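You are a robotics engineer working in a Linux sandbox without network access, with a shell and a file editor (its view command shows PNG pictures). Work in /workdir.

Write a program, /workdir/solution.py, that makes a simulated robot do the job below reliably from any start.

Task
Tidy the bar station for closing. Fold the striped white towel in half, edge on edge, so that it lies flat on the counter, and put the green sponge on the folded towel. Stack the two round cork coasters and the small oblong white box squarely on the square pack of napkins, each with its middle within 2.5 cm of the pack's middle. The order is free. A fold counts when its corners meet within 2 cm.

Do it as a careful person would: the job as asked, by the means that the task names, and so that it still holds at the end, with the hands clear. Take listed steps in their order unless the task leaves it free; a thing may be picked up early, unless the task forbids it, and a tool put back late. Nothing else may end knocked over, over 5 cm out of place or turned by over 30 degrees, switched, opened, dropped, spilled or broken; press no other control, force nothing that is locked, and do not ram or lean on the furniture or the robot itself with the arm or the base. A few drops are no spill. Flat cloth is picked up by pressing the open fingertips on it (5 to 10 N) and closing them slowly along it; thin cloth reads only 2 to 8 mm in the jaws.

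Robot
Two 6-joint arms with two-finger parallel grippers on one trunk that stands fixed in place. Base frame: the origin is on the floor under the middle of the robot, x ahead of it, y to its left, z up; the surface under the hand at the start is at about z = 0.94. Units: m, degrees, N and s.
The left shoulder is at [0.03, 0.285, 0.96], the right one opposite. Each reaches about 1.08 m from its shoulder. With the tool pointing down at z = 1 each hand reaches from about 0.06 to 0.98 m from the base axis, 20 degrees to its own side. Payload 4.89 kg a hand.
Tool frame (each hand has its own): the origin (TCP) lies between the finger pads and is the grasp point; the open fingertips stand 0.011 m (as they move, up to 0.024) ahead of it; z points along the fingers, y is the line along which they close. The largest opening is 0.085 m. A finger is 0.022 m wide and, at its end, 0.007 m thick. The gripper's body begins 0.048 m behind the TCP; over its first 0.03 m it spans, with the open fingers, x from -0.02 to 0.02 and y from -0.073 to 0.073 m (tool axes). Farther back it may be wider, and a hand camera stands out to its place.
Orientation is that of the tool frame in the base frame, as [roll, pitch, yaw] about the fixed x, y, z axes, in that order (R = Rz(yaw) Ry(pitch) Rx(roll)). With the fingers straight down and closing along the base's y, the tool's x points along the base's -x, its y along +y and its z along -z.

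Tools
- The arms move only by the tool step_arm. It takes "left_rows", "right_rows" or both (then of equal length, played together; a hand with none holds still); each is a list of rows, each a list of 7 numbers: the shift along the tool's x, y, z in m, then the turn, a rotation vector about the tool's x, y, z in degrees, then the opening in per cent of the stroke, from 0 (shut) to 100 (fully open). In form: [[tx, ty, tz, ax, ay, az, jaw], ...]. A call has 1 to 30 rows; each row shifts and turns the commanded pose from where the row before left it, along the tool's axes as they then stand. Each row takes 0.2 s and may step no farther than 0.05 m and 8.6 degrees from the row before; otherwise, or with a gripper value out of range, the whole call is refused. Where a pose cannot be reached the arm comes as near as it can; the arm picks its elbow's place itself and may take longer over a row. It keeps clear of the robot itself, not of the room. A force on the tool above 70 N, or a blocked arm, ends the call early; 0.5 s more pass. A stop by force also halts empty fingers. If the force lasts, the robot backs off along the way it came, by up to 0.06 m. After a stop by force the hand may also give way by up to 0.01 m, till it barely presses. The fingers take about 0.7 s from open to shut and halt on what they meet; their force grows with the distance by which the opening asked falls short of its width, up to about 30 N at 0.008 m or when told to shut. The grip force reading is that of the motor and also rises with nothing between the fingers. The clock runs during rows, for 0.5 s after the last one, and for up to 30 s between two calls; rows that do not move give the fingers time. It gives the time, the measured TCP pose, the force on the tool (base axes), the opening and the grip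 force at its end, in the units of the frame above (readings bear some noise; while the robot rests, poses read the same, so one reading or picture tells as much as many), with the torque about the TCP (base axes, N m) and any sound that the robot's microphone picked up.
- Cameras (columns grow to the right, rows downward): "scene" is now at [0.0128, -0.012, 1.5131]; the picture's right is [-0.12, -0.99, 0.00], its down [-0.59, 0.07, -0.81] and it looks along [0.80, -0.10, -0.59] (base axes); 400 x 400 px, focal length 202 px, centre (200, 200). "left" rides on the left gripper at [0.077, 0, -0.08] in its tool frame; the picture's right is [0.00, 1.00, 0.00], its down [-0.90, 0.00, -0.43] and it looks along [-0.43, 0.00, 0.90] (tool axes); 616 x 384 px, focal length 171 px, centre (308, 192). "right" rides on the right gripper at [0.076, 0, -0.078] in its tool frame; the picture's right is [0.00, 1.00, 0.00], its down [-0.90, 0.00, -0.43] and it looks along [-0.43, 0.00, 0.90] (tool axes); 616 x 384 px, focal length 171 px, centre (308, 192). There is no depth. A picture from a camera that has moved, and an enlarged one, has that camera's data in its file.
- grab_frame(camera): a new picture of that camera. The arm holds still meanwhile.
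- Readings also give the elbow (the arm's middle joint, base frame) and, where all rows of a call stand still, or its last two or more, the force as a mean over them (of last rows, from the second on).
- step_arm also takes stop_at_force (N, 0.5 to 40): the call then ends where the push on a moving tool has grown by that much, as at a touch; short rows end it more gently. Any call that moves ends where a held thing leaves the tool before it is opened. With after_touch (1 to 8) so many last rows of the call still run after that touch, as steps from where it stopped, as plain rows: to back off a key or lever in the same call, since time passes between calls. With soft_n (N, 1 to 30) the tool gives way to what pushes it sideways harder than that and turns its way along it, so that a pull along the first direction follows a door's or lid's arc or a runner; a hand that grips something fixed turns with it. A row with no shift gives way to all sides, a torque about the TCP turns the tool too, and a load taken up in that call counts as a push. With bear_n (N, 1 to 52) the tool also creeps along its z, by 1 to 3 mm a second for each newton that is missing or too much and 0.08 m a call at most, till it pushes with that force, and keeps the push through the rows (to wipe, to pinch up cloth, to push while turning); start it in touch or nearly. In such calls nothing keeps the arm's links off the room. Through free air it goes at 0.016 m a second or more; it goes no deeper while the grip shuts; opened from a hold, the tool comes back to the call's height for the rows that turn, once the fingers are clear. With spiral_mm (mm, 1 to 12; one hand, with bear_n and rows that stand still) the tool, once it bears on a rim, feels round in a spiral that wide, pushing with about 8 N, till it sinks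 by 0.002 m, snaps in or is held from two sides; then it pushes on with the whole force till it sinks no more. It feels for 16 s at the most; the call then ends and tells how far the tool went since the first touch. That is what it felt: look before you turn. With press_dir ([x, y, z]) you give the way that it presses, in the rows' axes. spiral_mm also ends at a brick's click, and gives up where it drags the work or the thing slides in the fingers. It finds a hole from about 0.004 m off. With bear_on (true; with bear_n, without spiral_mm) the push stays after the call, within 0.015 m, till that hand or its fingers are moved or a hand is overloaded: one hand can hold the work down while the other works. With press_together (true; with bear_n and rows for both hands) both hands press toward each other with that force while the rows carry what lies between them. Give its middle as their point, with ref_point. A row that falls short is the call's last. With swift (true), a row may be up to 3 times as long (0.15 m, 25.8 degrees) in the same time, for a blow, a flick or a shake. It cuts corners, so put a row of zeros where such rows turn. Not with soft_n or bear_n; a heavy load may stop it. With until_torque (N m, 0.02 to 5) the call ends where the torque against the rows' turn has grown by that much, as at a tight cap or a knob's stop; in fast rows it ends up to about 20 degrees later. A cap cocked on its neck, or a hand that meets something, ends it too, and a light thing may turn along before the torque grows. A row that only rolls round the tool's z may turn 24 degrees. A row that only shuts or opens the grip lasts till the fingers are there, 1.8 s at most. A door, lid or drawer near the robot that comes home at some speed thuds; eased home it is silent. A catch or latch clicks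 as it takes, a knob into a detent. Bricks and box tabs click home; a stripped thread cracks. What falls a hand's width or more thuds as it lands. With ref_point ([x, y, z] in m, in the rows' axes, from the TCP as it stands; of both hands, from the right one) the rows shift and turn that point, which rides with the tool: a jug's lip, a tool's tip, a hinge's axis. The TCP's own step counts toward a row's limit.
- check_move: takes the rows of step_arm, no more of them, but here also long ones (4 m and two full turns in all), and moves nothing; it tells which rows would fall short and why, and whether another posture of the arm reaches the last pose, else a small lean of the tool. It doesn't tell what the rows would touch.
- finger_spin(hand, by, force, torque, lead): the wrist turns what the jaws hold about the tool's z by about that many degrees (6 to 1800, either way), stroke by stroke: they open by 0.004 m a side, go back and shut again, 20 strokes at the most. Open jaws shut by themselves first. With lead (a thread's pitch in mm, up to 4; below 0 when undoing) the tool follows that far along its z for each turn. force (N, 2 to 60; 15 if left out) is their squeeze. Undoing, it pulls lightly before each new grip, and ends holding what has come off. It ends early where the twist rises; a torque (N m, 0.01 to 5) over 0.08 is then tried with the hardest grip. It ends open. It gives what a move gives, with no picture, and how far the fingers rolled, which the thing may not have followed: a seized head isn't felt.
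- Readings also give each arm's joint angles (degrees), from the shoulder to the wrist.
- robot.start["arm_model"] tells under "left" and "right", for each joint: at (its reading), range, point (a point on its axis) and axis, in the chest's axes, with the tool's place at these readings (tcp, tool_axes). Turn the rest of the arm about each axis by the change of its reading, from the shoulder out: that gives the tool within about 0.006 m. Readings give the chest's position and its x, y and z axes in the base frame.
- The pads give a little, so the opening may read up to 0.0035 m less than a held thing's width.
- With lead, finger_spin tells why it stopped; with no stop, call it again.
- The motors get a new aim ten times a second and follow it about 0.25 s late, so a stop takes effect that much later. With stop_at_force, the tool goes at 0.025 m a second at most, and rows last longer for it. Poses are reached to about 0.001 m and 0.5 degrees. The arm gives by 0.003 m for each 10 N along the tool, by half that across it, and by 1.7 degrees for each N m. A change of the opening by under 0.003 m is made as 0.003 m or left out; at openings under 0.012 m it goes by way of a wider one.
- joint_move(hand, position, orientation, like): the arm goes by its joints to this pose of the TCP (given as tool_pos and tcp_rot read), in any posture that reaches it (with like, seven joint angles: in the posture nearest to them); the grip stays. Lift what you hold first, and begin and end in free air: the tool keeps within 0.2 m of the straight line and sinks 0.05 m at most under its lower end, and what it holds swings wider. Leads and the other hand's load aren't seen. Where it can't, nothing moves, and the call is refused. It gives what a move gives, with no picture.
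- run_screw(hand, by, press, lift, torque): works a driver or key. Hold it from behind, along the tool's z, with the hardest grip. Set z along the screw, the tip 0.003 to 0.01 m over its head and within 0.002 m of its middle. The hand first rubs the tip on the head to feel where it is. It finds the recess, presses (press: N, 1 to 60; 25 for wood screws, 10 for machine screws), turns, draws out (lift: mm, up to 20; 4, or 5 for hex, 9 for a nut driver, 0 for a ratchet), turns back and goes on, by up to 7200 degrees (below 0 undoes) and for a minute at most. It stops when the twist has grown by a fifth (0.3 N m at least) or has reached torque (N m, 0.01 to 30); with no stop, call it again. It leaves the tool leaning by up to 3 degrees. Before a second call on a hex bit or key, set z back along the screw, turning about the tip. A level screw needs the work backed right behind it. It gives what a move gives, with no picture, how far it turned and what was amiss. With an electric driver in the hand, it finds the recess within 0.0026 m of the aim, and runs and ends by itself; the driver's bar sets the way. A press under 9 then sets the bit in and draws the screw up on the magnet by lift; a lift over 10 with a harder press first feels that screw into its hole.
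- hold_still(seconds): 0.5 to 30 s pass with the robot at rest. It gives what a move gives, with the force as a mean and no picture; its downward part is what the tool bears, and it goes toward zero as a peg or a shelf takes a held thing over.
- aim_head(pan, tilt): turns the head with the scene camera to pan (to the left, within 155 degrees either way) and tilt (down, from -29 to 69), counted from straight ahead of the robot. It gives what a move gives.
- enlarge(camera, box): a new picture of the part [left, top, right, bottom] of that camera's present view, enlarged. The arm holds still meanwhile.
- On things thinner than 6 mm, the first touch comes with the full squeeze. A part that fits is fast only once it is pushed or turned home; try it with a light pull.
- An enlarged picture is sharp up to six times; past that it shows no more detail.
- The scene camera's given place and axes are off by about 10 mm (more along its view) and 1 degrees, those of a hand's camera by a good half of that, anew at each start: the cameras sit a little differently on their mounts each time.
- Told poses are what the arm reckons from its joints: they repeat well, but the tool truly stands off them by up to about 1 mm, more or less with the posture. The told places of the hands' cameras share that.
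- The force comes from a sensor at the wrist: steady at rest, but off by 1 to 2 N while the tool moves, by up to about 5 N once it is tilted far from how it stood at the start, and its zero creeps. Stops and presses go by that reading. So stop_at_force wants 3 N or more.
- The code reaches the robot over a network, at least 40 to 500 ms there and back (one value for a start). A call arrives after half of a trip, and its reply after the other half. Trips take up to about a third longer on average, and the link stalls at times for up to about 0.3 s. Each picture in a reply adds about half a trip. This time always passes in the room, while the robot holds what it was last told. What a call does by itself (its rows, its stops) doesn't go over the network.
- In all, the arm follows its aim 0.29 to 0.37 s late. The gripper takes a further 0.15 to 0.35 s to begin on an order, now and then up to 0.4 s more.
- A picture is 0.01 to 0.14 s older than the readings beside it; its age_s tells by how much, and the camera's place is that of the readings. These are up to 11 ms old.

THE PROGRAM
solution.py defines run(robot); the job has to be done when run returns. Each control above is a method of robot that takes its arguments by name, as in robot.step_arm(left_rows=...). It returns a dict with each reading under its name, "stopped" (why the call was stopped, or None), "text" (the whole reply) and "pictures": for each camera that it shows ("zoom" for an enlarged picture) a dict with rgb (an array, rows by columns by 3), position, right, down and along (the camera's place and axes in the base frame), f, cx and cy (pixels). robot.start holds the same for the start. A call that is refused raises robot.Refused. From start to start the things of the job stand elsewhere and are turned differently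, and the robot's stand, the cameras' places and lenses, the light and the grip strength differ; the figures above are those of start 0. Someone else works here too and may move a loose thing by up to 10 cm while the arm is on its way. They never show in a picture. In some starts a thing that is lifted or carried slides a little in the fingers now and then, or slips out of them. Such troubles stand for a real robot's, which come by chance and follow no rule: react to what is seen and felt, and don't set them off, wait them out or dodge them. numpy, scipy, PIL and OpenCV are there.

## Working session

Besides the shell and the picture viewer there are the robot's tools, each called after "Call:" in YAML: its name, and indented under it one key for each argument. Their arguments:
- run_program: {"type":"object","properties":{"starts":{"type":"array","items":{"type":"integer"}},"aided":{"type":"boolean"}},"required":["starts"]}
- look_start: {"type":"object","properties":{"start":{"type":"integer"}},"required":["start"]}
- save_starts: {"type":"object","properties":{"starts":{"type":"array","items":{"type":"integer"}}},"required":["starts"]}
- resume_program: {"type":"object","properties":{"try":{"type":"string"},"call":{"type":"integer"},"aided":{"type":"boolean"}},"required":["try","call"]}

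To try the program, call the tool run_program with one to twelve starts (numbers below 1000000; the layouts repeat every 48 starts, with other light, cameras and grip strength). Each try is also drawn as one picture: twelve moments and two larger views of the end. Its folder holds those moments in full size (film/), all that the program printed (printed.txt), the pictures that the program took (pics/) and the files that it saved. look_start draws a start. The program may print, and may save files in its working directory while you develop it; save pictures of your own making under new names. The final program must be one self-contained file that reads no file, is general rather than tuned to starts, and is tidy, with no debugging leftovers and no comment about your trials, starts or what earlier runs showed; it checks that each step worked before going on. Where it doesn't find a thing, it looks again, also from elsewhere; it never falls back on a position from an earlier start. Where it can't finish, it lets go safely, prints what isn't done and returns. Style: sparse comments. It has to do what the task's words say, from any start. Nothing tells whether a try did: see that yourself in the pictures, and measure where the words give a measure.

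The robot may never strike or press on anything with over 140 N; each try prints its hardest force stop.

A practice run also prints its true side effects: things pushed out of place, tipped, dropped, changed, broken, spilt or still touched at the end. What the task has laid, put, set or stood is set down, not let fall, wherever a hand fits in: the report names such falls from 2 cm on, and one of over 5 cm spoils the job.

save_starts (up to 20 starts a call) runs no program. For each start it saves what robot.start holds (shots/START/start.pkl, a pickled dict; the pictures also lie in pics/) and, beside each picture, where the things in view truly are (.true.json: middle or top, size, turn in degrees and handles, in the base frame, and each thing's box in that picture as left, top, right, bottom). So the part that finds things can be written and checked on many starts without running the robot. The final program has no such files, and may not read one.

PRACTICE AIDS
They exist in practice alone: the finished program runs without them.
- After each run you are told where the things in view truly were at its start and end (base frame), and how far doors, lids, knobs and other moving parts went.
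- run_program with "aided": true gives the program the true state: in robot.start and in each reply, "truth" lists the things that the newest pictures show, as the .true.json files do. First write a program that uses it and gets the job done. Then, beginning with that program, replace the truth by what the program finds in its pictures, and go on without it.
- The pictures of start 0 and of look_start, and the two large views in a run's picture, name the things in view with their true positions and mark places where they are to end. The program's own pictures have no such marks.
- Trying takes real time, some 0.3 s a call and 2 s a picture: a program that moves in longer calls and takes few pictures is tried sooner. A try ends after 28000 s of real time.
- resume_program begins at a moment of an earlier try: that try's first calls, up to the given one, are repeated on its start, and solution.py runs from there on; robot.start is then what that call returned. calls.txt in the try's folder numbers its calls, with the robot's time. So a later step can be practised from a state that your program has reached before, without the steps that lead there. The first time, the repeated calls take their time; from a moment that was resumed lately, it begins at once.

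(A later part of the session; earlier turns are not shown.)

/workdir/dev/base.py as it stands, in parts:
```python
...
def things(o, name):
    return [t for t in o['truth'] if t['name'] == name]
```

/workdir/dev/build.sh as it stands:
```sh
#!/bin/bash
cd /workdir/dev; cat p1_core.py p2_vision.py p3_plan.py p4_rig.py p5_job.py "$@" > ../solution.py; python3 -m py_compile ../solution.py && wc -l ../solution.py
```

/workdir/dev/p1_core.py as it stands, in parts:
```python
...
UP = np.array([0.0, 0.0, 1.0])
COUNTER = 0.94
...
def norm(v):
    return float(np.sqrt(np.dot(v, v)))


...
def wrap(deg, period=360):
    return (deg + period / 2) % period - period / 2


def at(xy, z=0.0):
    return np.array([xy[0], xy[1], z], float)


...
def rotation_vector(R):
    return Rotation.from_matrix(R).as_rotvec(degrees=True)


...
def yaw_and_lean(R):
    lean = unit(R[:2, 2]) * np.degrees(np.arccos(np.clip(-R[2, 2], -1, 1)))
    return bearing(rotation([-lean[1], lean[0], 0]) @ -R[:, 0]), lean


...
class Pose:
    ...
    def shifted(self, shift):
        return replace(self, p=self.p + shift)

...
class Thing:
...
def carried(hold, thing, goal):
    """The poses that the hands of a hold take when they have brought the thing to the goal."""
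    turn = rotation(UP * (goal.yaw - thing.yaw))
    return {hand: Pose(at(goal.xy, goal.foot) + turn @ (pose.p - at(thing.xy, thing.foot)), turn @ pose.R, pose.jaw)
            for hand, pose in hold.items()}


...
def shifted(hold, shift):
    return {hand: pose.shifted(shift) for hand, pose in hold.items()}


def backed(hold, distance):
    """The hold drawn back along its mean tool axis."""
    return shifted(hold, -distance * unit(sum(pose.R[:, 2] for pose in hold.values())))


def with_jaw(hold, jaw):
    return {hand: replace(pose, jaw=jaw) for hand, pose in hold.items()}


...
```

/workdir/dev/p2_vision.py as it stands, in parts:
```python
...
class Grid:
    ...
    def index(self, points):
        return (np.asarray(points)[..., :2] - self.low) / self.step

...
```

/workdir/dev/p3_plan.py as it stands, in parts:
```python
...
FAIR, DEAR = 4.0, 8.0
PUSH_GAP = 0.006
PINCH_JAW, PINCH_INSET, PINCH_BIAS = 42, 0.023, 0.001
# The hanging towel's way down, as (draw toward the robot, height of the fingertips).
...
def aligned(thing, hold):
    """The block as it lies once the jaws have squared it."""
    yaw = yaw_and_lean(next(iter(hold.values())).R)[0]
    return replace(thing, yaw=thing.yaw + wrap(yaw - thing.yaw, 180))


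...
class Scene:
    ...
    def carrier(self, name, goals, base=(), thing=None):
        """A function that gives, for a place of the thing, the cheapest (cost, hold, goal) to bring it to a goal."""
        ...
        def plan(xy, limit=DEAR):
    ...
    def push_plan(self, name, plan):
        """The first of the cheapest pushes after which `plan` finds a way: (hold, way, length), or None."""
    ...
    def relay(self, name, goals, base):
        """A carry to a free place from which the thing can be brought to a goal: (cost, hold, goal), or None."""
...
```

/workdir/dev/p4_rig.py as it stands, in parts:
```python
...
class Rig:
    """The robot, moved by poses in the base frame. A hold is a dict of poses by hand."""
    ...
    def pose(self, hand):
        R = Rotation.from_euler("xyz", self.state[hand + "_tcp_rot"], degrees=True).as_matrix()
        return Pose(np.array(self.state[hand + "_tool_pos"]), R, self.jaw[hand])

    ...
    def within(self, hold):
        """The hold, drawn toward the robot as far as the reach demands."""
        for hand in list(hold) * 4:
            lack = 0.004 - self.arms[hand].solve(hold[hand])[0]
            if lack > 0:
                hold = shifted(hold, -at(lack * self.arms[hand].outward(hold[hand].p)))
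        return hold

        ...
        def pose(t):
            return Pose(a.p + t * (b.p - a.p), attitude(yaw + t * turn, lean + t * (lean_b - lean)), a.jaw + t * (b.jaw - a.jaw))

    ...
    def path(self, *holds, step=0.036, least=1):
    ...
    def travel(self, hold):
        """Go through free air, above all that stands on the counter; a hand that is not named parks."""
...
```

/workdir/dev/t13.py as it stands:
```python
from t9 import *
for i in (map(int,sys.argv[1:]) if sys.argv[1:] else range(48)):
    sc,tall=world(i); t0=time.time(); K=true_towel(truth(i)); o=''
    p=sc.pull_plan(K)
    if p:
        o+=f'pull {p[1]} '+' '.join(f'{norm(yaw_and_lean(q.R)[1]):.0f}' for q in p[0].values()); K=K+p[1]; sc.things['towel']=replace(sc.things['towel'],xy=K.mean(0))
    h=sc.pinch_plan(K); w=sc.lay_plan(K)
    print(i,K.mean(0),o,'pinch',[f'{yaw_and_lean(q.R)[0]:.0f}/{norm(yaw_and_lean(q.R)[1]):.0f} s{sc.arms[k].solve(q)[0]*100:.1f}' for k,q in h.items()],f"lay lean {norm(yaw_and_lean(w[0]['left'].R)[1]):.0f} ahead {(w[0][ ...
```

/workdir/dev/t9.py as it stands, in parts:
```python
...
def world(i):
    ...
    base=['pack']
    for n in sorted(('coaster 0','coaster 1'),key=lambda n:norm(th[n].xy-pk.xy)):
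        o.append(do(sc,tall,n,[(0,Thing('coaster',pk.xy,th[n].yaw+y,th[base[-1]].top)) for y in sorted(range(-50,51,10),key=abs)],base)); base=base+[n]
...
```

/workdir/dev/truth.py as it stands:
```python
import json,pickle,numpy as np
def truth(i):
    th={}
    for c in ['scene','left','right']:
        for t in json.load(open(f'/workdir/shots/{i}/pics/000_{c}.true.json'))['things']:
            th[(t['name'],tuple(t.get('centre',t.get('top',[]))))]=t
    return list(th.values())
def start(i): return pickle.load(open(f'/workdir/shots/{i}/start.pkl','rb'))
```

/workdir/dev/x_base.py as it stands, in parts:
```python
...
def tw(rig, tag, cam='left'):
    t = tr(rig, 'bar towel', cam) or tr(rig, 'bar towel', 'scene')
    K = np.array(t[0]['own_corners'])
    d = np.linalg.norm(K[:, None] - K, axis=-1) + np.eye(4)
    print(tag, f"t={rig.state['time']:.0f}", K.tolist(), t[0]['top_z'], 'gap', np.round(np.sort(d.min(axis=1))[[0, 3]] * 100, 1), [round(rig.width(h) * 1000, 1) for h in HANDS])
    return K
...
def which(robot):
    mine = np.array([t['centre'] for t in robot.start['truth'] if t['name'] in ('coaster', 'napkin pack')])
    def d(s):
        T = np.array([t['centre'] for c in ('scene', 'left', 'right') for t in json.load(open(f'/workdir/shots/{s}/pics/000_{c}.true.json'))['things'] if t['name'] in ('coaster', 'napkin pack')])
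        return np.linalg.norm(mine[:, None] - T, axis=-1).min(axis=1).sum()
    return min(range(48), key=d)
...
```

Call:
run_program:
  starts: [1,2,3,4,5,6,7,8,9,11,12,13]
  aided: true

```text
start 1: the program ran to its end; ended at 38 s after 18 calls; force stops 0; side effects: none; picture: runs/024_start1/film.png
truly, at the start (base frame, m): bar towel middle [0.594, 0.232, 0.941], its own corners [[0.739, 0.074, 0.941], [0.742, 0.375, 0.941], [0.458, 0.383, 0.941], [0.456, 0.082, 0.943]], 100% lying open; mixing counter top [0.81, -0.6, 0.94], turned 90.0 degrees; coaster middle [0.489, -0.07, 0.943], turned 16.0 degrees; napkin pack middle [0.867, -0.147, 0.96], turned 131.0 degrees; coaster middle [0.568, -0.216, 0.943], turned -56.0 degrees; cocktail pick box middle [0.833, 0.128, 0.955], turned 90.0 degrees; sponge middle [0.952, 0.298, 0.956]; rinser plate middle [0.745, -0.288, 0.963], slid to -0.0 (shut 0.0, open 0.006)
truly, at the end (base frame, m): bar towel middle [0.558, 0.235, 0.942], its own corners [[0.631, 0.077, 0.942], [0.634, 0.379, 0.942], [0.621, 0.386, 0.941], [0.62, 0.085, 0.941]], 52% lying open; coaster middle [0.489, -0.07, 0.943], turned 16.0 degrees; napkin pack middle [0.867, -0.147, 0.96], turned 131.0 degrees; coaster middle [0.568, -0.216, 0.943], turned -56.0 degrees; cocktail pick box middle [0.833, 0.128, 0.955], turned 90.0 degrees; sponge middle [0.952, 0.298, 0.956]
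truly, parts that move: rinser plate slides from 0 (shut) to 6 (open) mm: -0 at the start, -0 to -0 on the way, -0 at the end
jaw 38 -0.0035 hang w [0.002, 0.0028] L: long +3.0 lat -0.7 z -0.8 = 3.2 | R: long +1.1 lat -0.9 z -0.7 = 1.6
END top 0.956 L: long +1.3 lat -0.7 z +0.1 = 1.5 | R: long +1.1 lat -0.8 z +0.1 = 1.4

start 2: the program crashed; ended at 22 s after 7 calls; force stops 0; side effects: bar towel is still touched; picture: runs/024_start2/film.png
truly, at the start (base frame, m): bar towel middle [0.544, 0.232, 0.941], its own corners [[0.689, 0.074, 0.941], [0.692, 0.375, 0.941], [0.408, 0.383, 0.941], [0.406, 0.082, 0.943]], 100% lying open; coaster middle [0.462, 0.007, 0.943], turned 69.0 degrees; napkin pack middle [0.92, 0.036, 0.96], turned 97.0 degrees; coaster middle [0.531, -0.155, 0.943], turned 85.0 degrees; cocktail pick box middle [0.807, 0.155, 0.955], turned 90.0 degrees; sponge middle [0.949, 0.305, 0.956]
truly, at the end (base frame, m): bar towel middle [0.545, 0.237, 0.944], its own corners [[0.684, 0.083, 0.941], [0.666, 0.385, 0.941], [0.43, 0.391, 0.941], [0.415, 0.089, 0.943]], 91% lying open; coaster middle [0.462, 0.007, 0.943], turned 69.0 degrees; napkin pack middle [0.92, 0.036, 0.96], turned 97.0 degrees; coaster middle [0.531, -0.155, 0.943], turned 85.0 degrees; cocktail pick box middle [0.807, 0.155, 0.955], turned 90.0 degrees; sponge middle [0.949, 0.305, 0.956]; rinser plate middle [0.695, -0.288, 0.963], slid to -0.0 (shut 0.0, open 0.006)
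truly, parts that move: rinser plate slides from 0 (shut) to 6 (open) mm: -0 at the start, -0 to -0 on the way, -0 at the end
Traceback (most recent call last):
  File "solution.py", line 1380, in run
    rig.travel(backed(hold, HOVER)); job.pinch(hold)
                                     ~~~~~~~~~^^^^^^
  File "solution.py", line 1100, in pinch
    rig.move(rig.within(backed(rig.now(), 0.025)), step=0.008)
    ~~~~~~~~^^^^^^^^^^^^^^^^^^^^^^^^^^^^^^^^^^^^^^^^^^^^^^^^^^
  File "solution.py", line 872, in move
    self.follow(self.path(*holds, step=step, least=least), **options)
    ~~~~~~~~~~~^^^^^^^^^^^^^^^^^^^^^^^^^^^^^^^^^^^^^^^^^^^^^^^^^^^^^^
  File "solution.py", line 869, in follow
    raise Trouble(f"a move fell short: {stopped or 'the pose was not reached'}")
<run_path>.Trouble: a move fell short: stopped in row 5 (right hand): the held thing left the tool; the commanded pose is now the measured one

start 3: the program ran to its end; ended at 41 s after 18 calls; force stops 0; side effects: none; picture: runs/024_start3/film.png
truly, at the start (base frame, m): bar towel middle [0.544, 0.132, 0.941], its own corners [[0.69, -0.026, 0.941], [0.692, 0.275, 0.941], [0.408, 0.283, 0.941], [0.406, -0.018, 0.943]], 100% lying open; coaster middle [0.594, -0.196, 0.943], turned -92.0 degrees; napkin pack middle [0.731, -0.099, 0.96], turned 138.0 degrees; coaster middle [0.542, -0.389, 0.943], turned 117.0 degrees; cocktail pick box middle [1.012, -0.031, 0.955], turned 90.0 degrees; sponge middle [0.78, 0.108, 0.956]; rinser plate middle [0.695, -0.388, 0.963], slid to -0.0 (shut 0.0, open 0.006); ice block middle [0.64, -0.608, 1.01], turned 85.0 degrees
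truly, at the end (base frame, m): bar towel middle [0.507, 0.131, 0.942], its own corners [[0.573, -0.028, 0.942], [0.574, 0.273, 0.943], [0.575, 0.285, 0.941], [0.579, -0.017, 0.941]], 53% lying open; coaster middle [0.594, -0.196, 0.943], turned -92.0 degrees; napkin pack middle [0.731, -0.099, 0.96], turned 138.0 degrees; coaster middle [0.542, -0.389, 0.943], turned 117.0 degrees; cocktail pick box middle [1.012, -0.031, 0.955], turned 90.0 degrees; sponge middle [0.78, 0.108, 0.956]
truly, parts that move: rinser plate slides from 0 (shut) to 6 (open) mm: -0 at the start, -0 to -0 on the way, -0 at the end
jaw 38 0.0005 hang w [0.002, 0.002] L: long +1.3 lat -1.2 z +0.7 = 1.9 | R: long +1.7 lat -1.3 z +0.8 = 2.3
END top 0.959 L: long -0.1 lat -1.2 z +0.2 = 1.2 | R: long -0.6 lat -1.1 z +0.1 = 1.3

start 4: the program ran to its end; ended at 37 s after 18 calls; force stops 0; side effects: none; picture: runs/024_start4/film.png
truly, at the start (base frame, m): bar towel middle [0.544, 0.181, 0.941], its own corners [[0.69, 0.023, 0.941], [0.692, 0.325, 0.941], [0.408, 0.333, 0.941], [0.406, 0.032, 0.943]], 100% lying open; coaster middle [0.576, -0.159, 0.943], turned 167.0 degrees; napkin pack middle [0.906, -0.043, 0.96], turned 166.0 degrees; coaster middle [0.527, -0.321, 0.943], turned -154.0 degrees; cocktail pick box middle [0.782, 0.014, 0.955], turned 90.0 degrees; sponge middle [0.89, 0.263, 0.956]; rinser plate middle [0.695, -0.338, 0.963], slid to -0.0 (shut 0.0, open 0.006); ice block middle [0.64, -0.558, 1.01], turned 85.0 degrees; small shaker tin middle [0.775, -0.575, 1.183], turned 90.0 degrees
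truly, at the end (base frame, m): bar towel middle [0.508, 0.188, 0.942], its own corners [[0.584, 0.035, 0.943], [0.571, 0.337, 0.943], [0.568, 0.34, 0.941], [0.581, 0.039, 0.941]], 52% lying open; coaster middle [0.576, -0.159, 0.943], turned 167.0 degrees; napkin pack middle [0.906, -0.043, 0.96], turned 166.0 degrees; coaster middle [0.527, -0.321, 0.943], turned -154.0 degrees; cocktail pick box middle [0.782, 0.014, 0.955], turned 90.0 degrees; sponge middle [0.89, 0.263, 0.956]
truly, parts that move: rinser plate slides from 0 (shut) to 6 (open) mm: -0 at the start, -0 to -0 on the way, -0 at the end
jaw 38 0.0025 hang w [0.0022, 0.0022] L: long +2.0 lat -0.5 z +0.3 = 2.1 | R: long +0.9 lat -0.5 z +0.1 = 1.0
END top 0.961 L: long +0.3 lat -0.3 z +0.2 = 0.5 | R: long +0.3 lat -0.4 z +0.2 = 0.5

start 5: the program ran to its end; ended at 39 s after 18 calls; force stops 0; side effects: none; picture: runs/024_start5/film.png
truly, at the start (base frame, m): bar towel middle [0.544, 0.231, 0.941], its own corners [[0.69, 0.073, 0.941], [0.692, 0.375, 0.941], [0.408, 0.383, 0.941], [0.406, 0.082, 0.943]], 100% lying open; mixing counter top [0.76, -0.6, 0.94], turned 90.0 degrees; coaster middle [0.442, -0.037, 0.943], turned 159.0 degrees; napkin pack middle [0.738, -0.127, 0.96], turned -166.0 degrees; coaster middle [0.542, -0.199, 0.943], turned 67.0 degrees; cocktail pick box middle [1.021, -0.06, 0.955], turned 90.0 degrees; sponge middle [0.99, 0.157, 0.956]; rinser plate middle [0.695, -0.288, 0.963], slid to -0.0 (shut 0.0, open 0.006); ice block middle [0.64, -0.508, 1.01], turned 85.0 degrees; small shaker tin middle [0.775, -0.525, 1.183], turned 90.0 degrees
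truly, at the end (base frame, m): bar towel middle [0.508, 0.231, 0.942], its own corners [[0.572, 0.072, 0.942], [0.576, 0.374, 0.943], [0.579, 0.383, 0.941], [0.58, 0.081, 0.941]], 52% lying open; coaster middle [0.442, -0.037, 0.943], turned 159.0 degrees; napkin pack middle [0.738, -0.127, 0.96], turned -166.0 degrees; coaster middle [0.542, -0.199, 0.943], turned 67.0 degrees; cocktail pick box middle [1.021, -0.06, 0.955], turned 90.0 degrees; sponge middle [0.99, 0.157, 0.956]
truly, parts that move: rinser plate slides from 0 (shut) to 6 (open) mm: -0 at the start, -0 to -0 on the way, -0 at the end
jaw 38 0.0055 hang w [0.0019, 0.0019] L: long +2.1 lat -1.2 z +0.5 = 2.5 | R: long +1.0 lat -1.2 z +1.4 = 2.1
END top 0.964 L: long -0.3 lat -0.9 z +0.2 = 1.0 | R: long -0.8 lat -0.9 z +0.1 = 1.2

start 6: the program ran to its end; ended at 38 s after 18 calls; force stops 0; side effects: none; picture: runs/024_start6/film.png
truly, at the start (base frame, m): bar towel middle [0.594, 0.231, 0.941], its own corners [[0.74, 0.073, 0.941], [0.742, 0.375, 0.941], [0.458, 0.383, 0.941], [0.456, 0.082, 0.943]], 100% lying open; coaster middle [0.506, -0.147, 0.943], turned 108.0 degrees; napkin pack middle [0.864, 0.106, 0.96], turned -106.0 degrees; coaster middle [0.598, -0.309, 0.943], turned 142.0 degrees; cocktail pick box middle [0.975, 0.006, 0.955], turned 90.0 degrees; sponge middle [0.933, 0.3, 0.956]; rinser plate middle [0.745, -0.288, 0.963], slid to -0.0 (shut 0.0, open 0.006); ice block middle [0.69, -0.508, 1.01], turned 85.0 degrees; cutting board middle [0.629, -0.584, 0.96], turned 92.0 degrees; small shaker tin middle [0.825, -0.525, 1.183], turned 90.0 degrees
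truly, at the end (base frame, m): bar towel middle [0.558, 0.231, 0.942], its own corners [[0.632, 0.075, 0.941], [0.635, 0.377, 0.942], [0.625, 0.379, 0.941], [0.616, 0.078, 0.941]], 53% lying open; coaster middle [0.506, -0.147, 0.943], turned 108.0 degrees; napkin pack middle [0.864, 0.106, 0.96], turned -106.0 degrees; coaster middle [0.598, -0.309, 0.943], turned 142.0 degrees; cocktail pick box middle [0.975, 0.006, 0.955], turned 90.0 degrees; sponge middle [0.933, 0.3, 0.956]
truly, parts that move: rinser plate slides from 0 (shut) to 6 (open) mm: -0 at the start, -0 to -0 on the way, -0 at the end
jaw 42 -0.0035 hang w [0.0075, 0.0075] L: long +0.2 lat -0.2 z -0.4 = 0.5 | R: long +1.7 lat -0.6 z -1.3 = 2.2
END top 0.95 L: long +1.0 lat -0.2 z +0.1 = 1.0 | R: long +1.6 lat -0.3 z +0.0 = 1.6

start 7: the program ran to its end; ended at 36 s after 18 calls; force stops 0; side effects: none; picture: runs/024_start7/film.png
truly, at the start (base frame, m): bar towel middle [0.544, 0.181, 0.941], its own corners [[0.69, 0.023, 0.941], [0.692, 0.325, 0.941], [0.408, 0.333, 0.941], [0.406, 0.032, 0.943]], 100% lying open; coaster middle [0.451, -0.095, 0.943], turned -73.0 degrees; napkin pack middle [0.605, -0.051, 0.96], turned 14.0 degrees; coaster middle [0.493, -0.275, 0.943], turned 129.0 degrees; cocktail pick box middle [0.921, -0.164, 0.955], turned 90.0 degrees; sponge middle [1.0, 0.097, 0.956]; rinser plate middle [0.695, -0.338, 0.963], slid to -0.0 (shut 0.0, open 0.006); ice block middle [0.64, -0.558, 1.01], turned 85.0 degrees; small shaker tin middle [0.775, -0.575, 1.183], turned 90.0 degrees
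truly, at the end (base frame, m): bar towel middle [0.502, 0.182, 0.942], its own corners [[0.568, 0.024, 0.943], [0.578, 0.326, 0.943], [0.576, 0.329, 0.941], [0.562, 0.028, 0.941]], 52% lying open; coaster middle [0.451, -0.095, 0.943], turned -73.0 degrees; napkin pack middle [0.605, -0.051, 0.96], turned 14.0 degrees; coaster middle [0.493, -0.275, 0.943], turned 129.0 degrees; cocktail pick box middle [0.921, -0.164, 0.955], turned 90.0 degrees; sponge middle [1.0, 0.097, 0.956]
truly, parts that move: rinser plate slides from 0 (shut) to 6 (open) mm: -0 at the start, -0 to -0 on the way, -0 at the end
jaw 42 -0.0015 hang w [0.0021, 0.0032] L: long +0.4 lat -0.4 z +0.4 = 0.7 | R: long +1.1 lat -0.6 z -0.3 = 1.3
END top 0.957 L: long +0.2 lat -0.3 z +0.2 = 0.4 | R: long +0.6 lat -0.4 z +0.2 = 0.7

start 8: the program ran to its end; ended at 38 s after 18 calls; force stops 0; side effects: none; picture: runs/024_start8/film.png
truly, at the start (base frame, m): bar towel middle [0.544, 0.231, 0.941], its own corners [[0.69, 0.073, 0.941], [0.692, 0.375, 0.941], [0.408, 0.383, 0.941], [0.406, 0.082, 0.943]], 100% lying open; mixing counter top [0.76, -0.6, 0.94], turned 90.0 degrees; coaster middle [0.451, -0.182, 0.943], turned 4.0 degrees; napkin pack middle [0.513, -0.023, 0.96], turned 25.0 degrees; coaster middle [0.505, -0.319, 0.943], turned -36.0 degrees; cocktail pick box middle [0.937, 0.033, 0.955], turned 90.0 degrees; sponge middle [0.865, 0.231, 0.956]; rinser plate middle [0.695, -0.288, 0.963], slid to -0.0 (shut 0.0, open 0.006); ice block middle [0.64, -0.508, 1.01], turned 85.0 degrees; small shaker tin middle [0.775, -0.525, 1.183], turned 90.0 degrees; shaker tin middle [0.775, -0.525, 1.05], turned 90.0 degrees
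truly, at the end (base frame, m): bar towel middle [0.505, 0.232, 0.942], its own corners [[0.571, 0.074, 0.943], [0.578, 0.376, 0.943], [0.578, 0.379, 0.941], [0.566, 0.078, 0.941]], 51% lying open; coaster middle [0.451, -0.182, 0.943], turned 4.0 degrees; napkin pack middle [0.513, -0.023, 0.96], turned 25.0 degrees; coaster middle [0.505, -0.319, 0.943], turned -36.0 degrees; cocktail pick box middle [0.937, 0.033, 0.955], turned 90.0 degrees; sponge middle [0.865, 0.231, 0.956]
truly, parts that move: rinser plate slides from 0 (shut) to 6 (open) mm: -0 at the start, -0 to -0 on the way, -0 at the end
jaw 42 0.0005 hang w [0.0027, 0.0035] L: long +0.5 lat -0.4 z +0.3 = 0.7 | R: long +0.5 lat -0.5 z -0.2 = 0.7
END top 0.956 L: long +0.0 lat -0.3 z +0.2 = 0.4 | R: long +0.5 lat -0.4 z +0.2 = 0.7

start 9: the program ran to its end; ended at 39 s after 18 calls; force stops 0; side effects: none; picture: runs/024_start9/film.png
truly, at the start (base frame, m): bar towel middle [0.544, 0.231, 0.941], its own corners [[0.69, 0.073, 0.941], [0.692, 0.375, 0.941], [0.408, 0.383, 0.941], [0.406, 0.082, 0.943]], 100% lying open; coaster middle [0.462, -0.138, 0.943], turned -49.0 degrees; napkin pack middle [0.655, -0.015, 0.96], turned 163.0 degrees; coaster middle [0.437, -0.311, 0.943], turned 161.0 degrees; cocktail pick box middle [1.014, 0.13, 0.955], turned 90.0 degrees; sponge middle [0.878, 0.259, 0.956]; rinser plate middle [0.695, -0.288, 0.963], slid to -0.0 (shut 0.0, open 0.006); ice block middle [0.64, -0.508, 1.01], turned 85.0 degrees; small shaker tin middle [0.775, -0.525, 1.183], turned 90.0 degrees; shaker tin middle [0.775, -0.525, 1.05], turned 90.0 degrees; cutting board middle [0.579, -0.584, 0.96], turned 92.0 degrees
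truly, at the end (base frame, m): bar towel middle [0.51, 0.229, 0.942], its own corners [[0.579, 0.073, 0.943], [0.58, 0.375, 0.943], [0.584, 0.376, 0.941], [0.572, 0.074, 0.941]], 53% lying open; coaster middle [0.462, -0.138, 0.943], turned -49.0 degrees; napkin pack middle [0.655, -0.015, 0.96], turned 163.0 degrees; coaster middle [0.437, -0.311, 0.943], turned 161.0 degrees; cocktail pick box middle [1.014, 0.13, 0.955], turned 90.0 degrees; sponge middle [0.878, 0.259, 0.956]
truly, parts that move: rinser plate slides from 0 (shut) to 6 (open) mm: -0 at the start, -0 to -0 on the way, -0 at the end
jaw 42 0.0025 hang w [0.0061, 0.0061] L: long +0.6 lat -0.4 z +0.6 = 0.9 | R: long +2.0 lat -0.8 z +0.5 = 2.2
END top 0.957 L: long -0.4 lat -0.1 z +0.2 = 0.5 | R: long +0.7 lat -0.1 z +0.2 = 0.7

start 11: the program ran to its end; ended at 44 s after 18 calls; force stops 0; side effects: none; picture: runs/024_start11/film.png
truly, at the start (base frame, m): bar towel middle [0.594, 0.231, 0.941], its own corners [[0.74, 0.073, 0.941], [0.742, 0.375, 0.941], [0.458, 0.383, 0.941], [0.456, 0.082, 0.943]], 100% lying open; mixing counter top [0.81, -0.6, 0.94], turned 90.0 degrees; coaster middle [0.571, -0.101, 0.943], turned -53.0 degrees; napkin pack middle [0.706, -0.007, 0.96], turned -169.0 degrees; coaster middle [0.53, -0.259, 0.943], turned 136.0 degrees; cocktail pick box middle [1.053, 0.183, 0.955], turned 90.0 degrees; sponge middle [0.857, 0.233, 0.956]; rinser plate middle [0.745, -0.288, 0.963], slid to -0.0 (shut 0.0, open 0.006); ice block middle [0.69, -0.508, 1.01], turned 85.0 degrees
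truly, at the end (base frame, m): bar towel middle [0.561, 0.235, 0.942], its own corners [[0.63, 0.081, 0.943], [0.622, 0.382, 0.943], [0.629, 0.387, 0.941], [0.636, 0.085, 0.941]], 54% lying open; coaster middle [0.571, -0.101, 0.943], turned -53.0 degrees; napkin pack middle [0.706, -0.007, 0.96], turned -169.0 degrees; coaster middle [0.53, -0.259, 0.943], turned 136.0 degrees; cocktail pick box middle [1.053, 0.183, 0.955], turned 90.0 degrees; sponge middle [0.857, 0.233, 0.956]
truly, parts that move: rinser plate slides from 0 (shut) to 6 (open) mm: -0 at the start, -0 to -0 on the way, -0 at the end
jaw 42 0.0055 hang w [0.0024, 0.0064] L: long +0.7 lat -0.4 z +1.0 = 1.3 | R: long +0.8 lat -0.5 z +0.8 = 1.2
END top 0.956 L: long -0.7 lat -0.5 z +0.2 = 0.9 | R: long -0.6 lat -0.4 z +0.2 = 0.7

start 12: the program ran to its end; ended at 37 s after 18 calls; force stops 0; side effects: none; picture: runs/024_start12/film.png
truly, at the start (base frame, m): bar towel middle [0.544, 0.281, 0.941], its own corners [[0.69, 0.123, 0.941], [0.692, 0.425, 0.941], [0.408, 0.433, 0.941], [0.406, 0.132, 0.943]], 100% lying open; coaster middle [0.553, -0.047, 0.943], turned 4.0 degrees; napkin pack middle [0.825, -0.102, 0.96], turned 29.0 degrees; coaster middle [0.456, -0.201, 0.943], turned 144.0 degrees; cocktail pick box middle [0.833, 0.063, 0.955], turned 90.0 degrees; sponge middle [0.993, 0.404, 0.956]; rinser plate middle [0.695, -0.238, 0.963], slid to -0.0 (shut 0.0, open 0.006); ice block middle [0.64, -0.458, 1.01], turned 85.0 degrees
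truly, at the end (base frame, m): bar towel middle [0.503, 0.282, 0.942], its own corners [[0.573, 0.126, 0.943], [0.575, 0.427, 0.943], [0.574, 0.43, 0.941], [0.567, 0.129, 0.941]], 53% lying open; coaster middle [0.553, -0.047, 0.943], turned 4.0 degrees; napkin pack middle [0.825, -0.102, 0.96], turned 29.0 degrees; coaster middle [0.456, -0.201, 0.943], turned 144.0 degrees; cocktail pick box middle [0.833, 0.063, 0.955], turned 90.0 degrees; sponge middle [0.993, 0.404, 0.956]
truly, parts that move: rinser plate slides from 0 (shut) to 6 (open) mm: -0 at the start, -0 to -0 on the way, -0 at the end
jaw 45 -0.0020 hang w [0.002, 0.0023] L: long +0.8 lat -0.3 z +0.3 = 0.9 | R: long +1.3 lat -0.5 z -0.2 = 1.4
END top 0.949 L: long +0.1 lat -0.3 z +0.2 = 0.4 | R: long +0.6 lat -0.3 z +0.2 = 0.7

start 13: the program ran to its end; ended at 46 s after 18 calls; force stops 0; side effects: none; picture: runs/024_start13/film.png
truly, at the start (base frame, m): bar towel middle [0.594, 0.281, 0.941], its own corners [[0.74, 0.123, 0.941], [0.742, 0.425, 0.941], [0.458, 0.433, 0.941], [0.456, 0.132, 0.943]], 100% lying open; mixing counter top [0.81, -0.55, 0.94], turned 90.0 degrees; coaster middle [0.636, -0.051, 0.943], turned 82.0 degrees; napkin pack middle [0.914, -0.029, 0.96], turned -19.0 degrees; coaster middle [0.553, -0.256, 0.943], turned 136.0 degrees; cocktail pick box middle [0.838, 0.093, 0.955], turned 90.0 degrees; sponge middle [0.898, 0.292, 0.956]; rinser plate middle [0.745, -0.238, 0.963], slid to -0.0 (shut 0.0, open 0.006); ice block middle [0.69, -0.458, 1.01], turned 85.0 degrees; small shaker tin middle [0.825, -0.475, 1.183], turned 90.0 degrees
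truly, at the end (base frame, m): bar towel middle [0.559, 0.278, 0.942], its own corners [[0.621, 0.12, 0.943], [0.631, 0.421, 0.943], [0.633, 0.427, 0.941], [0.624, 0.126, 0.941]], 54% lying open; coaster middle [0.636, -0.051, 0.943], turned 82.0 degrees; napkin pack middle [0.914, -0.029, 0.96], turned -19.0 degrees; coaster middle [0.553, -0.256, 0.943], turned 136.0 degrees; cocktail pick box middle [0.838, 0.093, 0.955], turned 90.0 degrees; sponge middle [0.898, 0.292, 0.956]
truly, parts that move: rinser plate slides from 0 (shut) to 6 (open) mm: -0 at the start, -0 to -0 on the way, -0 at the end
jaw 45 0.0020 hang w [0.0065, 0.0023] L: long +0.6 lat -0.6 z +0.6 = 1.0 | R: long +0.6 lat -0.7 z +0.6 = 1.1
END top 0.948 L: long -0.2 lat -0.6 z +0.2 = 0.7 | R: long -0.3 lat -0.6 z +0.2 = 0.7
```

```bash
cd /workdir/dev; sed -i 's/= 42, 0.023, 0.001/= 44, 0.023, 0.0015/' p3_plan.py; grep -n -B12 -A3 TROUBLE ../runs/021_start30/log.txt | cut -c1-260 | head -60; grep -l check_move *.py; python3 t13.py 0 10 23 24 25 34 39 44 45; cat t14.py
```

```text
40-     refine sponge [0.961,0.043] r0.008 0.65 n1
41-     refine sponge [0.964,0.044] r0.004 0.66 n1
42-  -> True [0.964,0.044] yaw 22 foot 0.940 true [0.963, 0.044, 0.956] tilt None err 1.3
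43-take sponge
44-  #34 t=74 2s n=5 r[0.936,0.033,1.013] F[0.7,-0.5,1.2] w85.1 g0 
45-  #35 t=78 3s n=13 stop_at_force=4 r[0.959,0.042,0.97] F[0.9,-0.3,0.4] w85.1 g0 
46-  #36 t=81 7s n=6 r[0.958,0.042,0.973] F[0.5,-0.8,4.6] w39.2 g8 
47-set_down
48-ferry
49-  #37 t=88 19s n=30 r[0.523,0.13,0.995] F[0.8,-0.8,-0.2] w38.5 g7 
50-holding
51-  -> False 0.4 [22. 28. 12.]
52:  TROUBLE in ferry the sponge is not in the fingers
53:  TROUBLE in set_down the sponge is not in the fingers
54:  TROUBLE in bring the sponge is not in the fingers
55:  TROUBLE in lay_sponge the sponge is not in the fingers
56-let_go
57-holding
58-  -> False 0.4 [22. 28. 12.]
--
106-release
107-  #57 t=127 2s n=5 l[0.857,-0.188,1.003] F[-0.2,1.3,-1.3] w0.0 g16 r[0.832,-0.329,1.001] F[1.7,0.6,0.8] w0.0 g17 
108-  #58 t=130 3s n=9 l[0.776,-0.174,1.097] F[0.4,1.,-1.3] w85.1 g0 r[0.751,-0.315,1.095] F[1.8,0.1,0.7] w85.1 g0 
109-find second coaster
110-  ** #59 coaster now at [0.855, -0.261, 0.983] tilt 0
111-spot second coaster
112-     refine coaster [0.856,-0.259] r0.012 0.77 n2
113-     refine coaster [0.856,-0.259] r0.008 0.77 n2
114-     refine coaster [0.856,-0.259] r0.004 0.77 n2
115-  -> True [0.856,-0.259] yaw -10 foot 0.980 true [0.855, -0.261, 0.983] tilt 0 err 1.9
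116-bring first coaster
117-  #61 t=134 3s n=16 l[0.399,-0.285,1.115] F[-0.3,1.,-0.3] w85.1 g0 r[0.373,-0.412,1.116] F[1.9,0.9,0.7] w85.1 g0 
118:  TROUBLE in bring a move fell short: the pose was not reached
119:  TROUBLE in pile a move fell short: the pose was not reached
120-let_go
121-pile
122-bring first coaster
123-  #62 t=135 1s n=5 l[0.399,-0.285,1.115] F[-0.1,1.,-0.7] w85.1 g0 r[0.373,-0.412,1.116] F[1.8,0.9,0.8] w85.1 g0 
124:  TROUBLE in bring a move fell short: the pose was not reached
125:  TROUBLE in pile a move fell short: the pose was not reached
126-let_go
127-pile
128-bring first coaster
129-  #63 t=136 1s n=5 l[0.399,-0.284,1.115] F[-0.1,0.9,-1.] w85.1 g0 r[0.373,-0.412,1.116] F[1.7,0.4,0.7] w85.1 g0 
130:  TROUBLE in bring a move fell short: the pose was not reached
131:  TROUBLE in pile a move fell short: the pose was not reached
132-let_go
133-pile
134-bring first coaster
135-  #64 t=138 1s n=5 l[0.399,-0.284,1.115] F[-0.2,1.2,-1.3] w85.1 g0 r[0.373,-0.412,1.116] F[1.7,0.8,0.6] w85.1 g0 
136:  TROUBLE in bring a move fell short: the pose was not reached
137:  TROUBLE in pile a move fell short: the pose was not reached
138-let_go
139-pile
140-bring first coaster
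141-  #65 t=139 1s n=5 l[0.399,-0.284,1.115] F[0.,0.9,-1.1] w85.1 g0 r[0.373,-0.412,1.116] F[1.8,0.8,0.7] w85.1 g0 
142:  TROUBLE in bring a move fell short: the pose was not reached
143:  TROUBLE in pile a move fell short: the pose was not reached
144-let_go
145-  #66 t=145 3s n=23 l[0.361,0.399,1.2] F[-0.4,0.1,0.4] w85.1 g0 r[0.36,-0.399,1.2] F[0.,0.,-0.4] w85.1 g0 
0 [ 0.8321 -0.0664] pull [-0.1189  0.0621] 5 0 pinch ['-91/0 s3.4', '89/0 s8.3'] lay lean 22 ahead 0.071 cost 0.2 0.1 0.2s
10 [ 0.9024 -0.0476] pull [-0.0486  0.0809] 5 0 pinch ['-91/20 s1.1', '89/0 s1.2'] lay lean 29 ahead 0.036 cost 0.2 0.1 0.4s
23 [ 0.7218 -0.016 ]  pinch ['-46/0 s21.0', '134/0 s7.3'] lay lean 22 ahead 0.051 cost 0.2 0.2 0.2s
24 [ 0.9021 -0.0673] pull [-0.0489  0.0609] 5 0 pinch ['-91/25 s1.4', '89/0 s1.8'] lay lean 29 ahead 0.036 cost 0.2 0.1 0.4s
25 [ 0.881  -0.1273] pull [-0.07    0.0012] 5 0 pinch ['-81/15 s0.7', '89/0 s5.1'] lay lean 29 ahead 0.036 cost 0.3 0.2 0.4s
34 [ 0.8114 -0.1061] pull [-0.1396  0.0224] 5 0 pinch ['-91/0 s3.4', '89/0 s11.1'] lay lean 22 ahead 0.071 cost 0.2 0.1 0.2s
39 [ 0.8217 -0.0862] pull [-0.1293  0.0423] 5 0 pinch ['-91/0 s3.4', '89/0 s9.7'] lay lean 22 ahead 0.071 cost 0.2 0.1 0.2s
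44 [ 0.8321 -0.0664] pull [-0.1189  0.0621] 5 0 pinch ['-91/0 s3.4', '89/0 s8.3'] lay lean 22 ahead 0.071 cost 0.2 0.1 0.2s
45 [0.549  0.2283]  pinch ['-91/0 s36.6', '89/0 s16.8'] lay lean 22 ahead 0.071 cost 0.1 0.1 0.2s
from t9 import *
ims=[]
for i in map(int,sys.argv[1:]):
    sc,tall=world(i); K=true_towel(truth(i)); p=sc.pull_plan(K)
    im=np.full((400,480,3),255,np.uint8)
    def px(q): q=np.asarray(q); return np.stack([(0.6-q[...,1])*400,(1.25-q[...,0])*400],-1).astype(np.int32)
    for xy in AREA.xy[::3,::3][sc.room[::3,::3]<0]: cv2.circle(im,tuple(map(int,px(xy))),1,(180,180,180),-1)
    for n,t in sc.things.items():
        col={'coaster':(30,120,200),'pack':(0,0,255),'box':(255,0,0),'sponge':(0,160,0),'towel':(0,0,0)}[t.kind]
        cv2.polylines(im,[cv2.convexHull(px(t.outline()[0]))],True,col,2)
    if p: cv2.polylines(im,[px(K+p[1])],True,(200,0,200),1)
    cv2.putText(im,str(i),(5,20),0,0.7,(0,0,0),2); cv2.rectangle(im,(0,0),(479,399),(0,0,0))
    for x in (0.4,0.6,0.8,1.0): cv2.putText(im,str(x),(5,int((1.25-x)*400)),0,0.4,(0,0,0),1)
    ims.append(im)
while len(ims)%4: ims.append(ims[0]*0)
cv2.imwrite('/workdir/m1.png',np.vstack([np.hstack(ims[k:k+4]) for k in range(0,len(ims),4)]))
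```

```bash
cd /workdir/dev; python3 t14.py 0 10 24 25 34 39 44 30; grep -n "check_move" -r old/* ../runs/*/printed.txt 2>/dev/null | head -3; python3 - <<'E'
from lib import *
P=pickle.load(open('/workdir/runs/021_start30/pics.pkl','rb'))
print([ (l['n'],l['hand']) for l in P])
E
sed -n 1,12p ../runs/021_start30/calls.txt | cut -c1-200; sed -n 60,66p ../runs/021_start30/calls.txt | cut -c1-600; ls ../runs/021_start30/film
```

```text
[(2, 'left'), (3, 'right'), (5, 'left'), (6, 'right'), (8, 'left'), (9, 'right'), (11, 'left'), (12, 'right'), (14, 'left'), (15, 'right'), (17, 'left'), (18, 'right'), (30, 'left'), (31, 'right'), (33, 'right'), (41, 'left'), (42, 'right'), (44, 'left'), (45, 'right'), (53, 'left'), (54, 'right'), (59, 'left'), (60, 'right')]
1 2.6 s step_arm
2 2.7 s grab_frame
3 2.9 s grab_frame
4 6.7 s step_arm
5 6.8 s grab_frame
6 7.0 s grab_frame
7 9.8 s step_arm
8 9.9 s grab_frame
9 10.0 s grab_frame
10 13.3 s step_arm
11 13.4 s grab_frame
12 13.5 s grab_frame
60 129.7 s grab_frame
61 133.6 s step_arm
62 135.0 s step_arm
63 136.4 s step_arm
64 137.8 s step_arm
65 139.2 s step_arm
66 144.7 s step_arm
00_0s.png
01_13s.png
02_36s.png
03_51s.png
04_67s.png
05_74s.png
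06_88s.png
07_98s.png
08_110s.png
09_127s.png
10_135s.png
11_145s.png
```

View /workdir/m1.png

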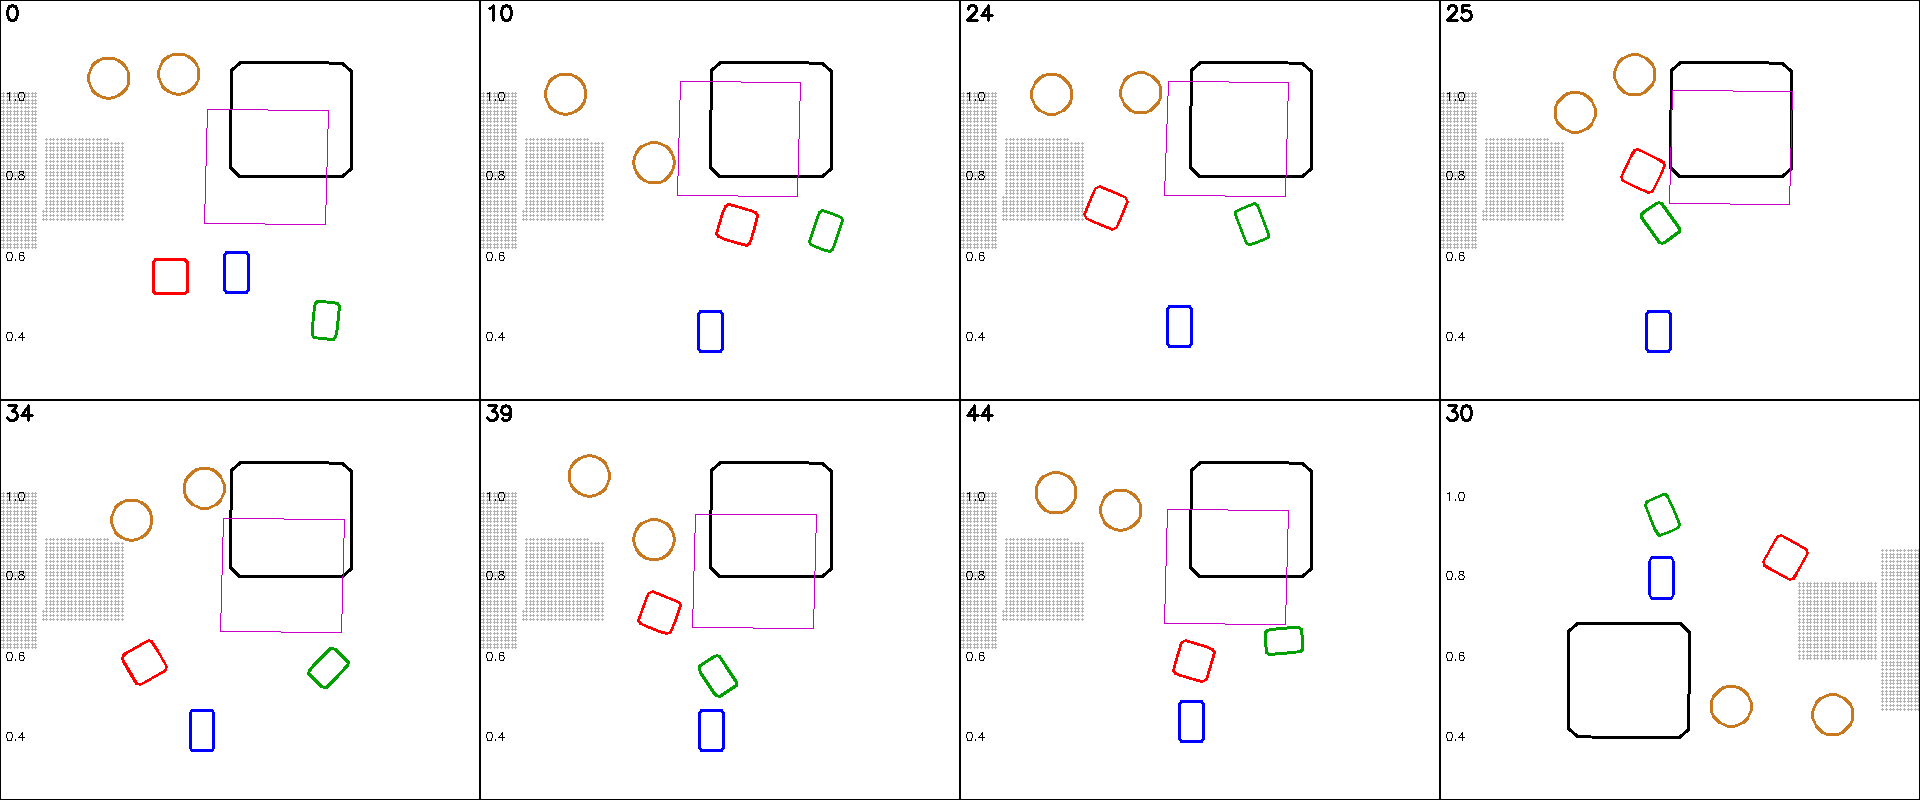

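```bash
cd /workdir/dev; cat > t15.py <<'E'
from t9 import *
import t9
OUT=[]
def do(sc,name,goals,base,i):
    for it in range(8):
        t=sc.things[name]; plan=sc.carrier(name,goals,base); f=plan(t.xy,FAIR); direct=True
        if not f and t.kind!='coaster':
            f=sc.relay(name,goals,base); direct=not f
        if not f:
            p=sc.push_plan(name,plan)
            if p:
                OUT.append((i,name+' push',[p[0],shifted(p[0],at(p[1]*p[2]))])); sc.things[name]=replace(t,xy=t.xy+p[1]*p[2]); continue
            f=plan(t.xy)
        g=t if t.kind=='coaster' else aligned(t,f[1])
        OUT.append((i,name,[f[1]]+[carried(f[1],g,replace(f[2],xy=g.xy+k*(f[2].xy-g.xy),yaw=g.yaw+k*(f[2].yaw-g.yaw))) for k in (0.5,1)]))
        sc.things[name]=f[2]
        if direct: return
for i in range(48):
    sc,tall=world(i); th=sc.things; tw=th['towel']
    c=tw.xy-[0.12,0] if tw.xy[0]>0.8 else tw.xy-[0.04,0]
    th['towel']=replace(tw,xy=c,size=(0.145,0.3,0.008)); pk=th['pack']
    do(sc,'sponge',[(abs(wrap(y,180))/200,Thing('sponge',c,tw.yaw+90+y,COUNTER+.005)) for y in sorted(range(-180,180,15),key=lambda y:abs(wrap(y,180)))],['towel'],i)
    base=['pack']
    for n in sorted(('coaster 0','coaster 1'),key=lambda n:norm(th[n].xy-pk.xy)):
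        do(sc,n,[(0,Thing('coaster',pk.xy,th[n].yaw+y,th[base[-1]].top)) for y in sorted(range(-50,51,10),key=abs)],base,i); base=base+[n]
    do(sc,'box',[((d/12)**2,Thing('box',pk.xy,pk.yaw+y+d,pk.top+.012)) for d in(0,8,-8,16,-16) for y in(0,90,180,270)],base,i)
pickle.dump([(i,n,[{h:(p.p,p.R,p.jaw) for h,p in H.items()} for H in L]) for i,n,L in OUT],open('holds.pkl','wb')); print(len(OUT))
E
time python3 t15.py
cat > x6.py <<'E'
def run(robot):
    rig = Rig(robot); rig.travel({}); f = open('check.txt', 'w')
    part = [0, 1, 2, 3].index(which(robot))
    for i, n, L in pickle.load(open('/workdir/dev/holds.pkl', 'rb'))[part::4]:
        L = [{h: Pose(*p) for h, p in H.items()} for H in L]
        hover = with_jaw(shifted(backed(L[0], 0.05), 0.075 * UP), 100)
        hover = {h: rig.within({h: p})[h] for h, p in hover.items()}
        P = rig.path(hover); P = [P[len(P) * k // 4] for k in (1, 2, 3)] + [hover, backed(L[0], 0.05)] + L
        rows = {}
        for h in P[0]:
            Q = [rig.pose(h)] + [H[h] for H in P]
            rows[h + '_rows'] = np.array([[*(a.R.T @ (b.p - a.p)), *rotation_vector(a.R.T @ b.R), np.clip(b.jaw, 0, 100)] for a, b in zip(Q, Q[1:])]).tolist()
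        t = time.time()
        try: o = robot.check_move(**rows)
        except robot.Refused as e: o = {'text': 'REFUSED ' + str(e)}
        print(i, n, f'{time.time()-t:.1f}s', [(h, p.p.round(3).tolist(), np.hstack(yaw_and_lean(p.R)).round().tolist()) for h, p in L[0].items()], '::', o['text'].replace('\n', ' '), list(o), file=f, flush=True)
E
./build.sh x_base.py x6.py
```

```text
216
1389 ../solution.py
real	1m1.312s
user	0m59.227s
sys	0m0.245s
```

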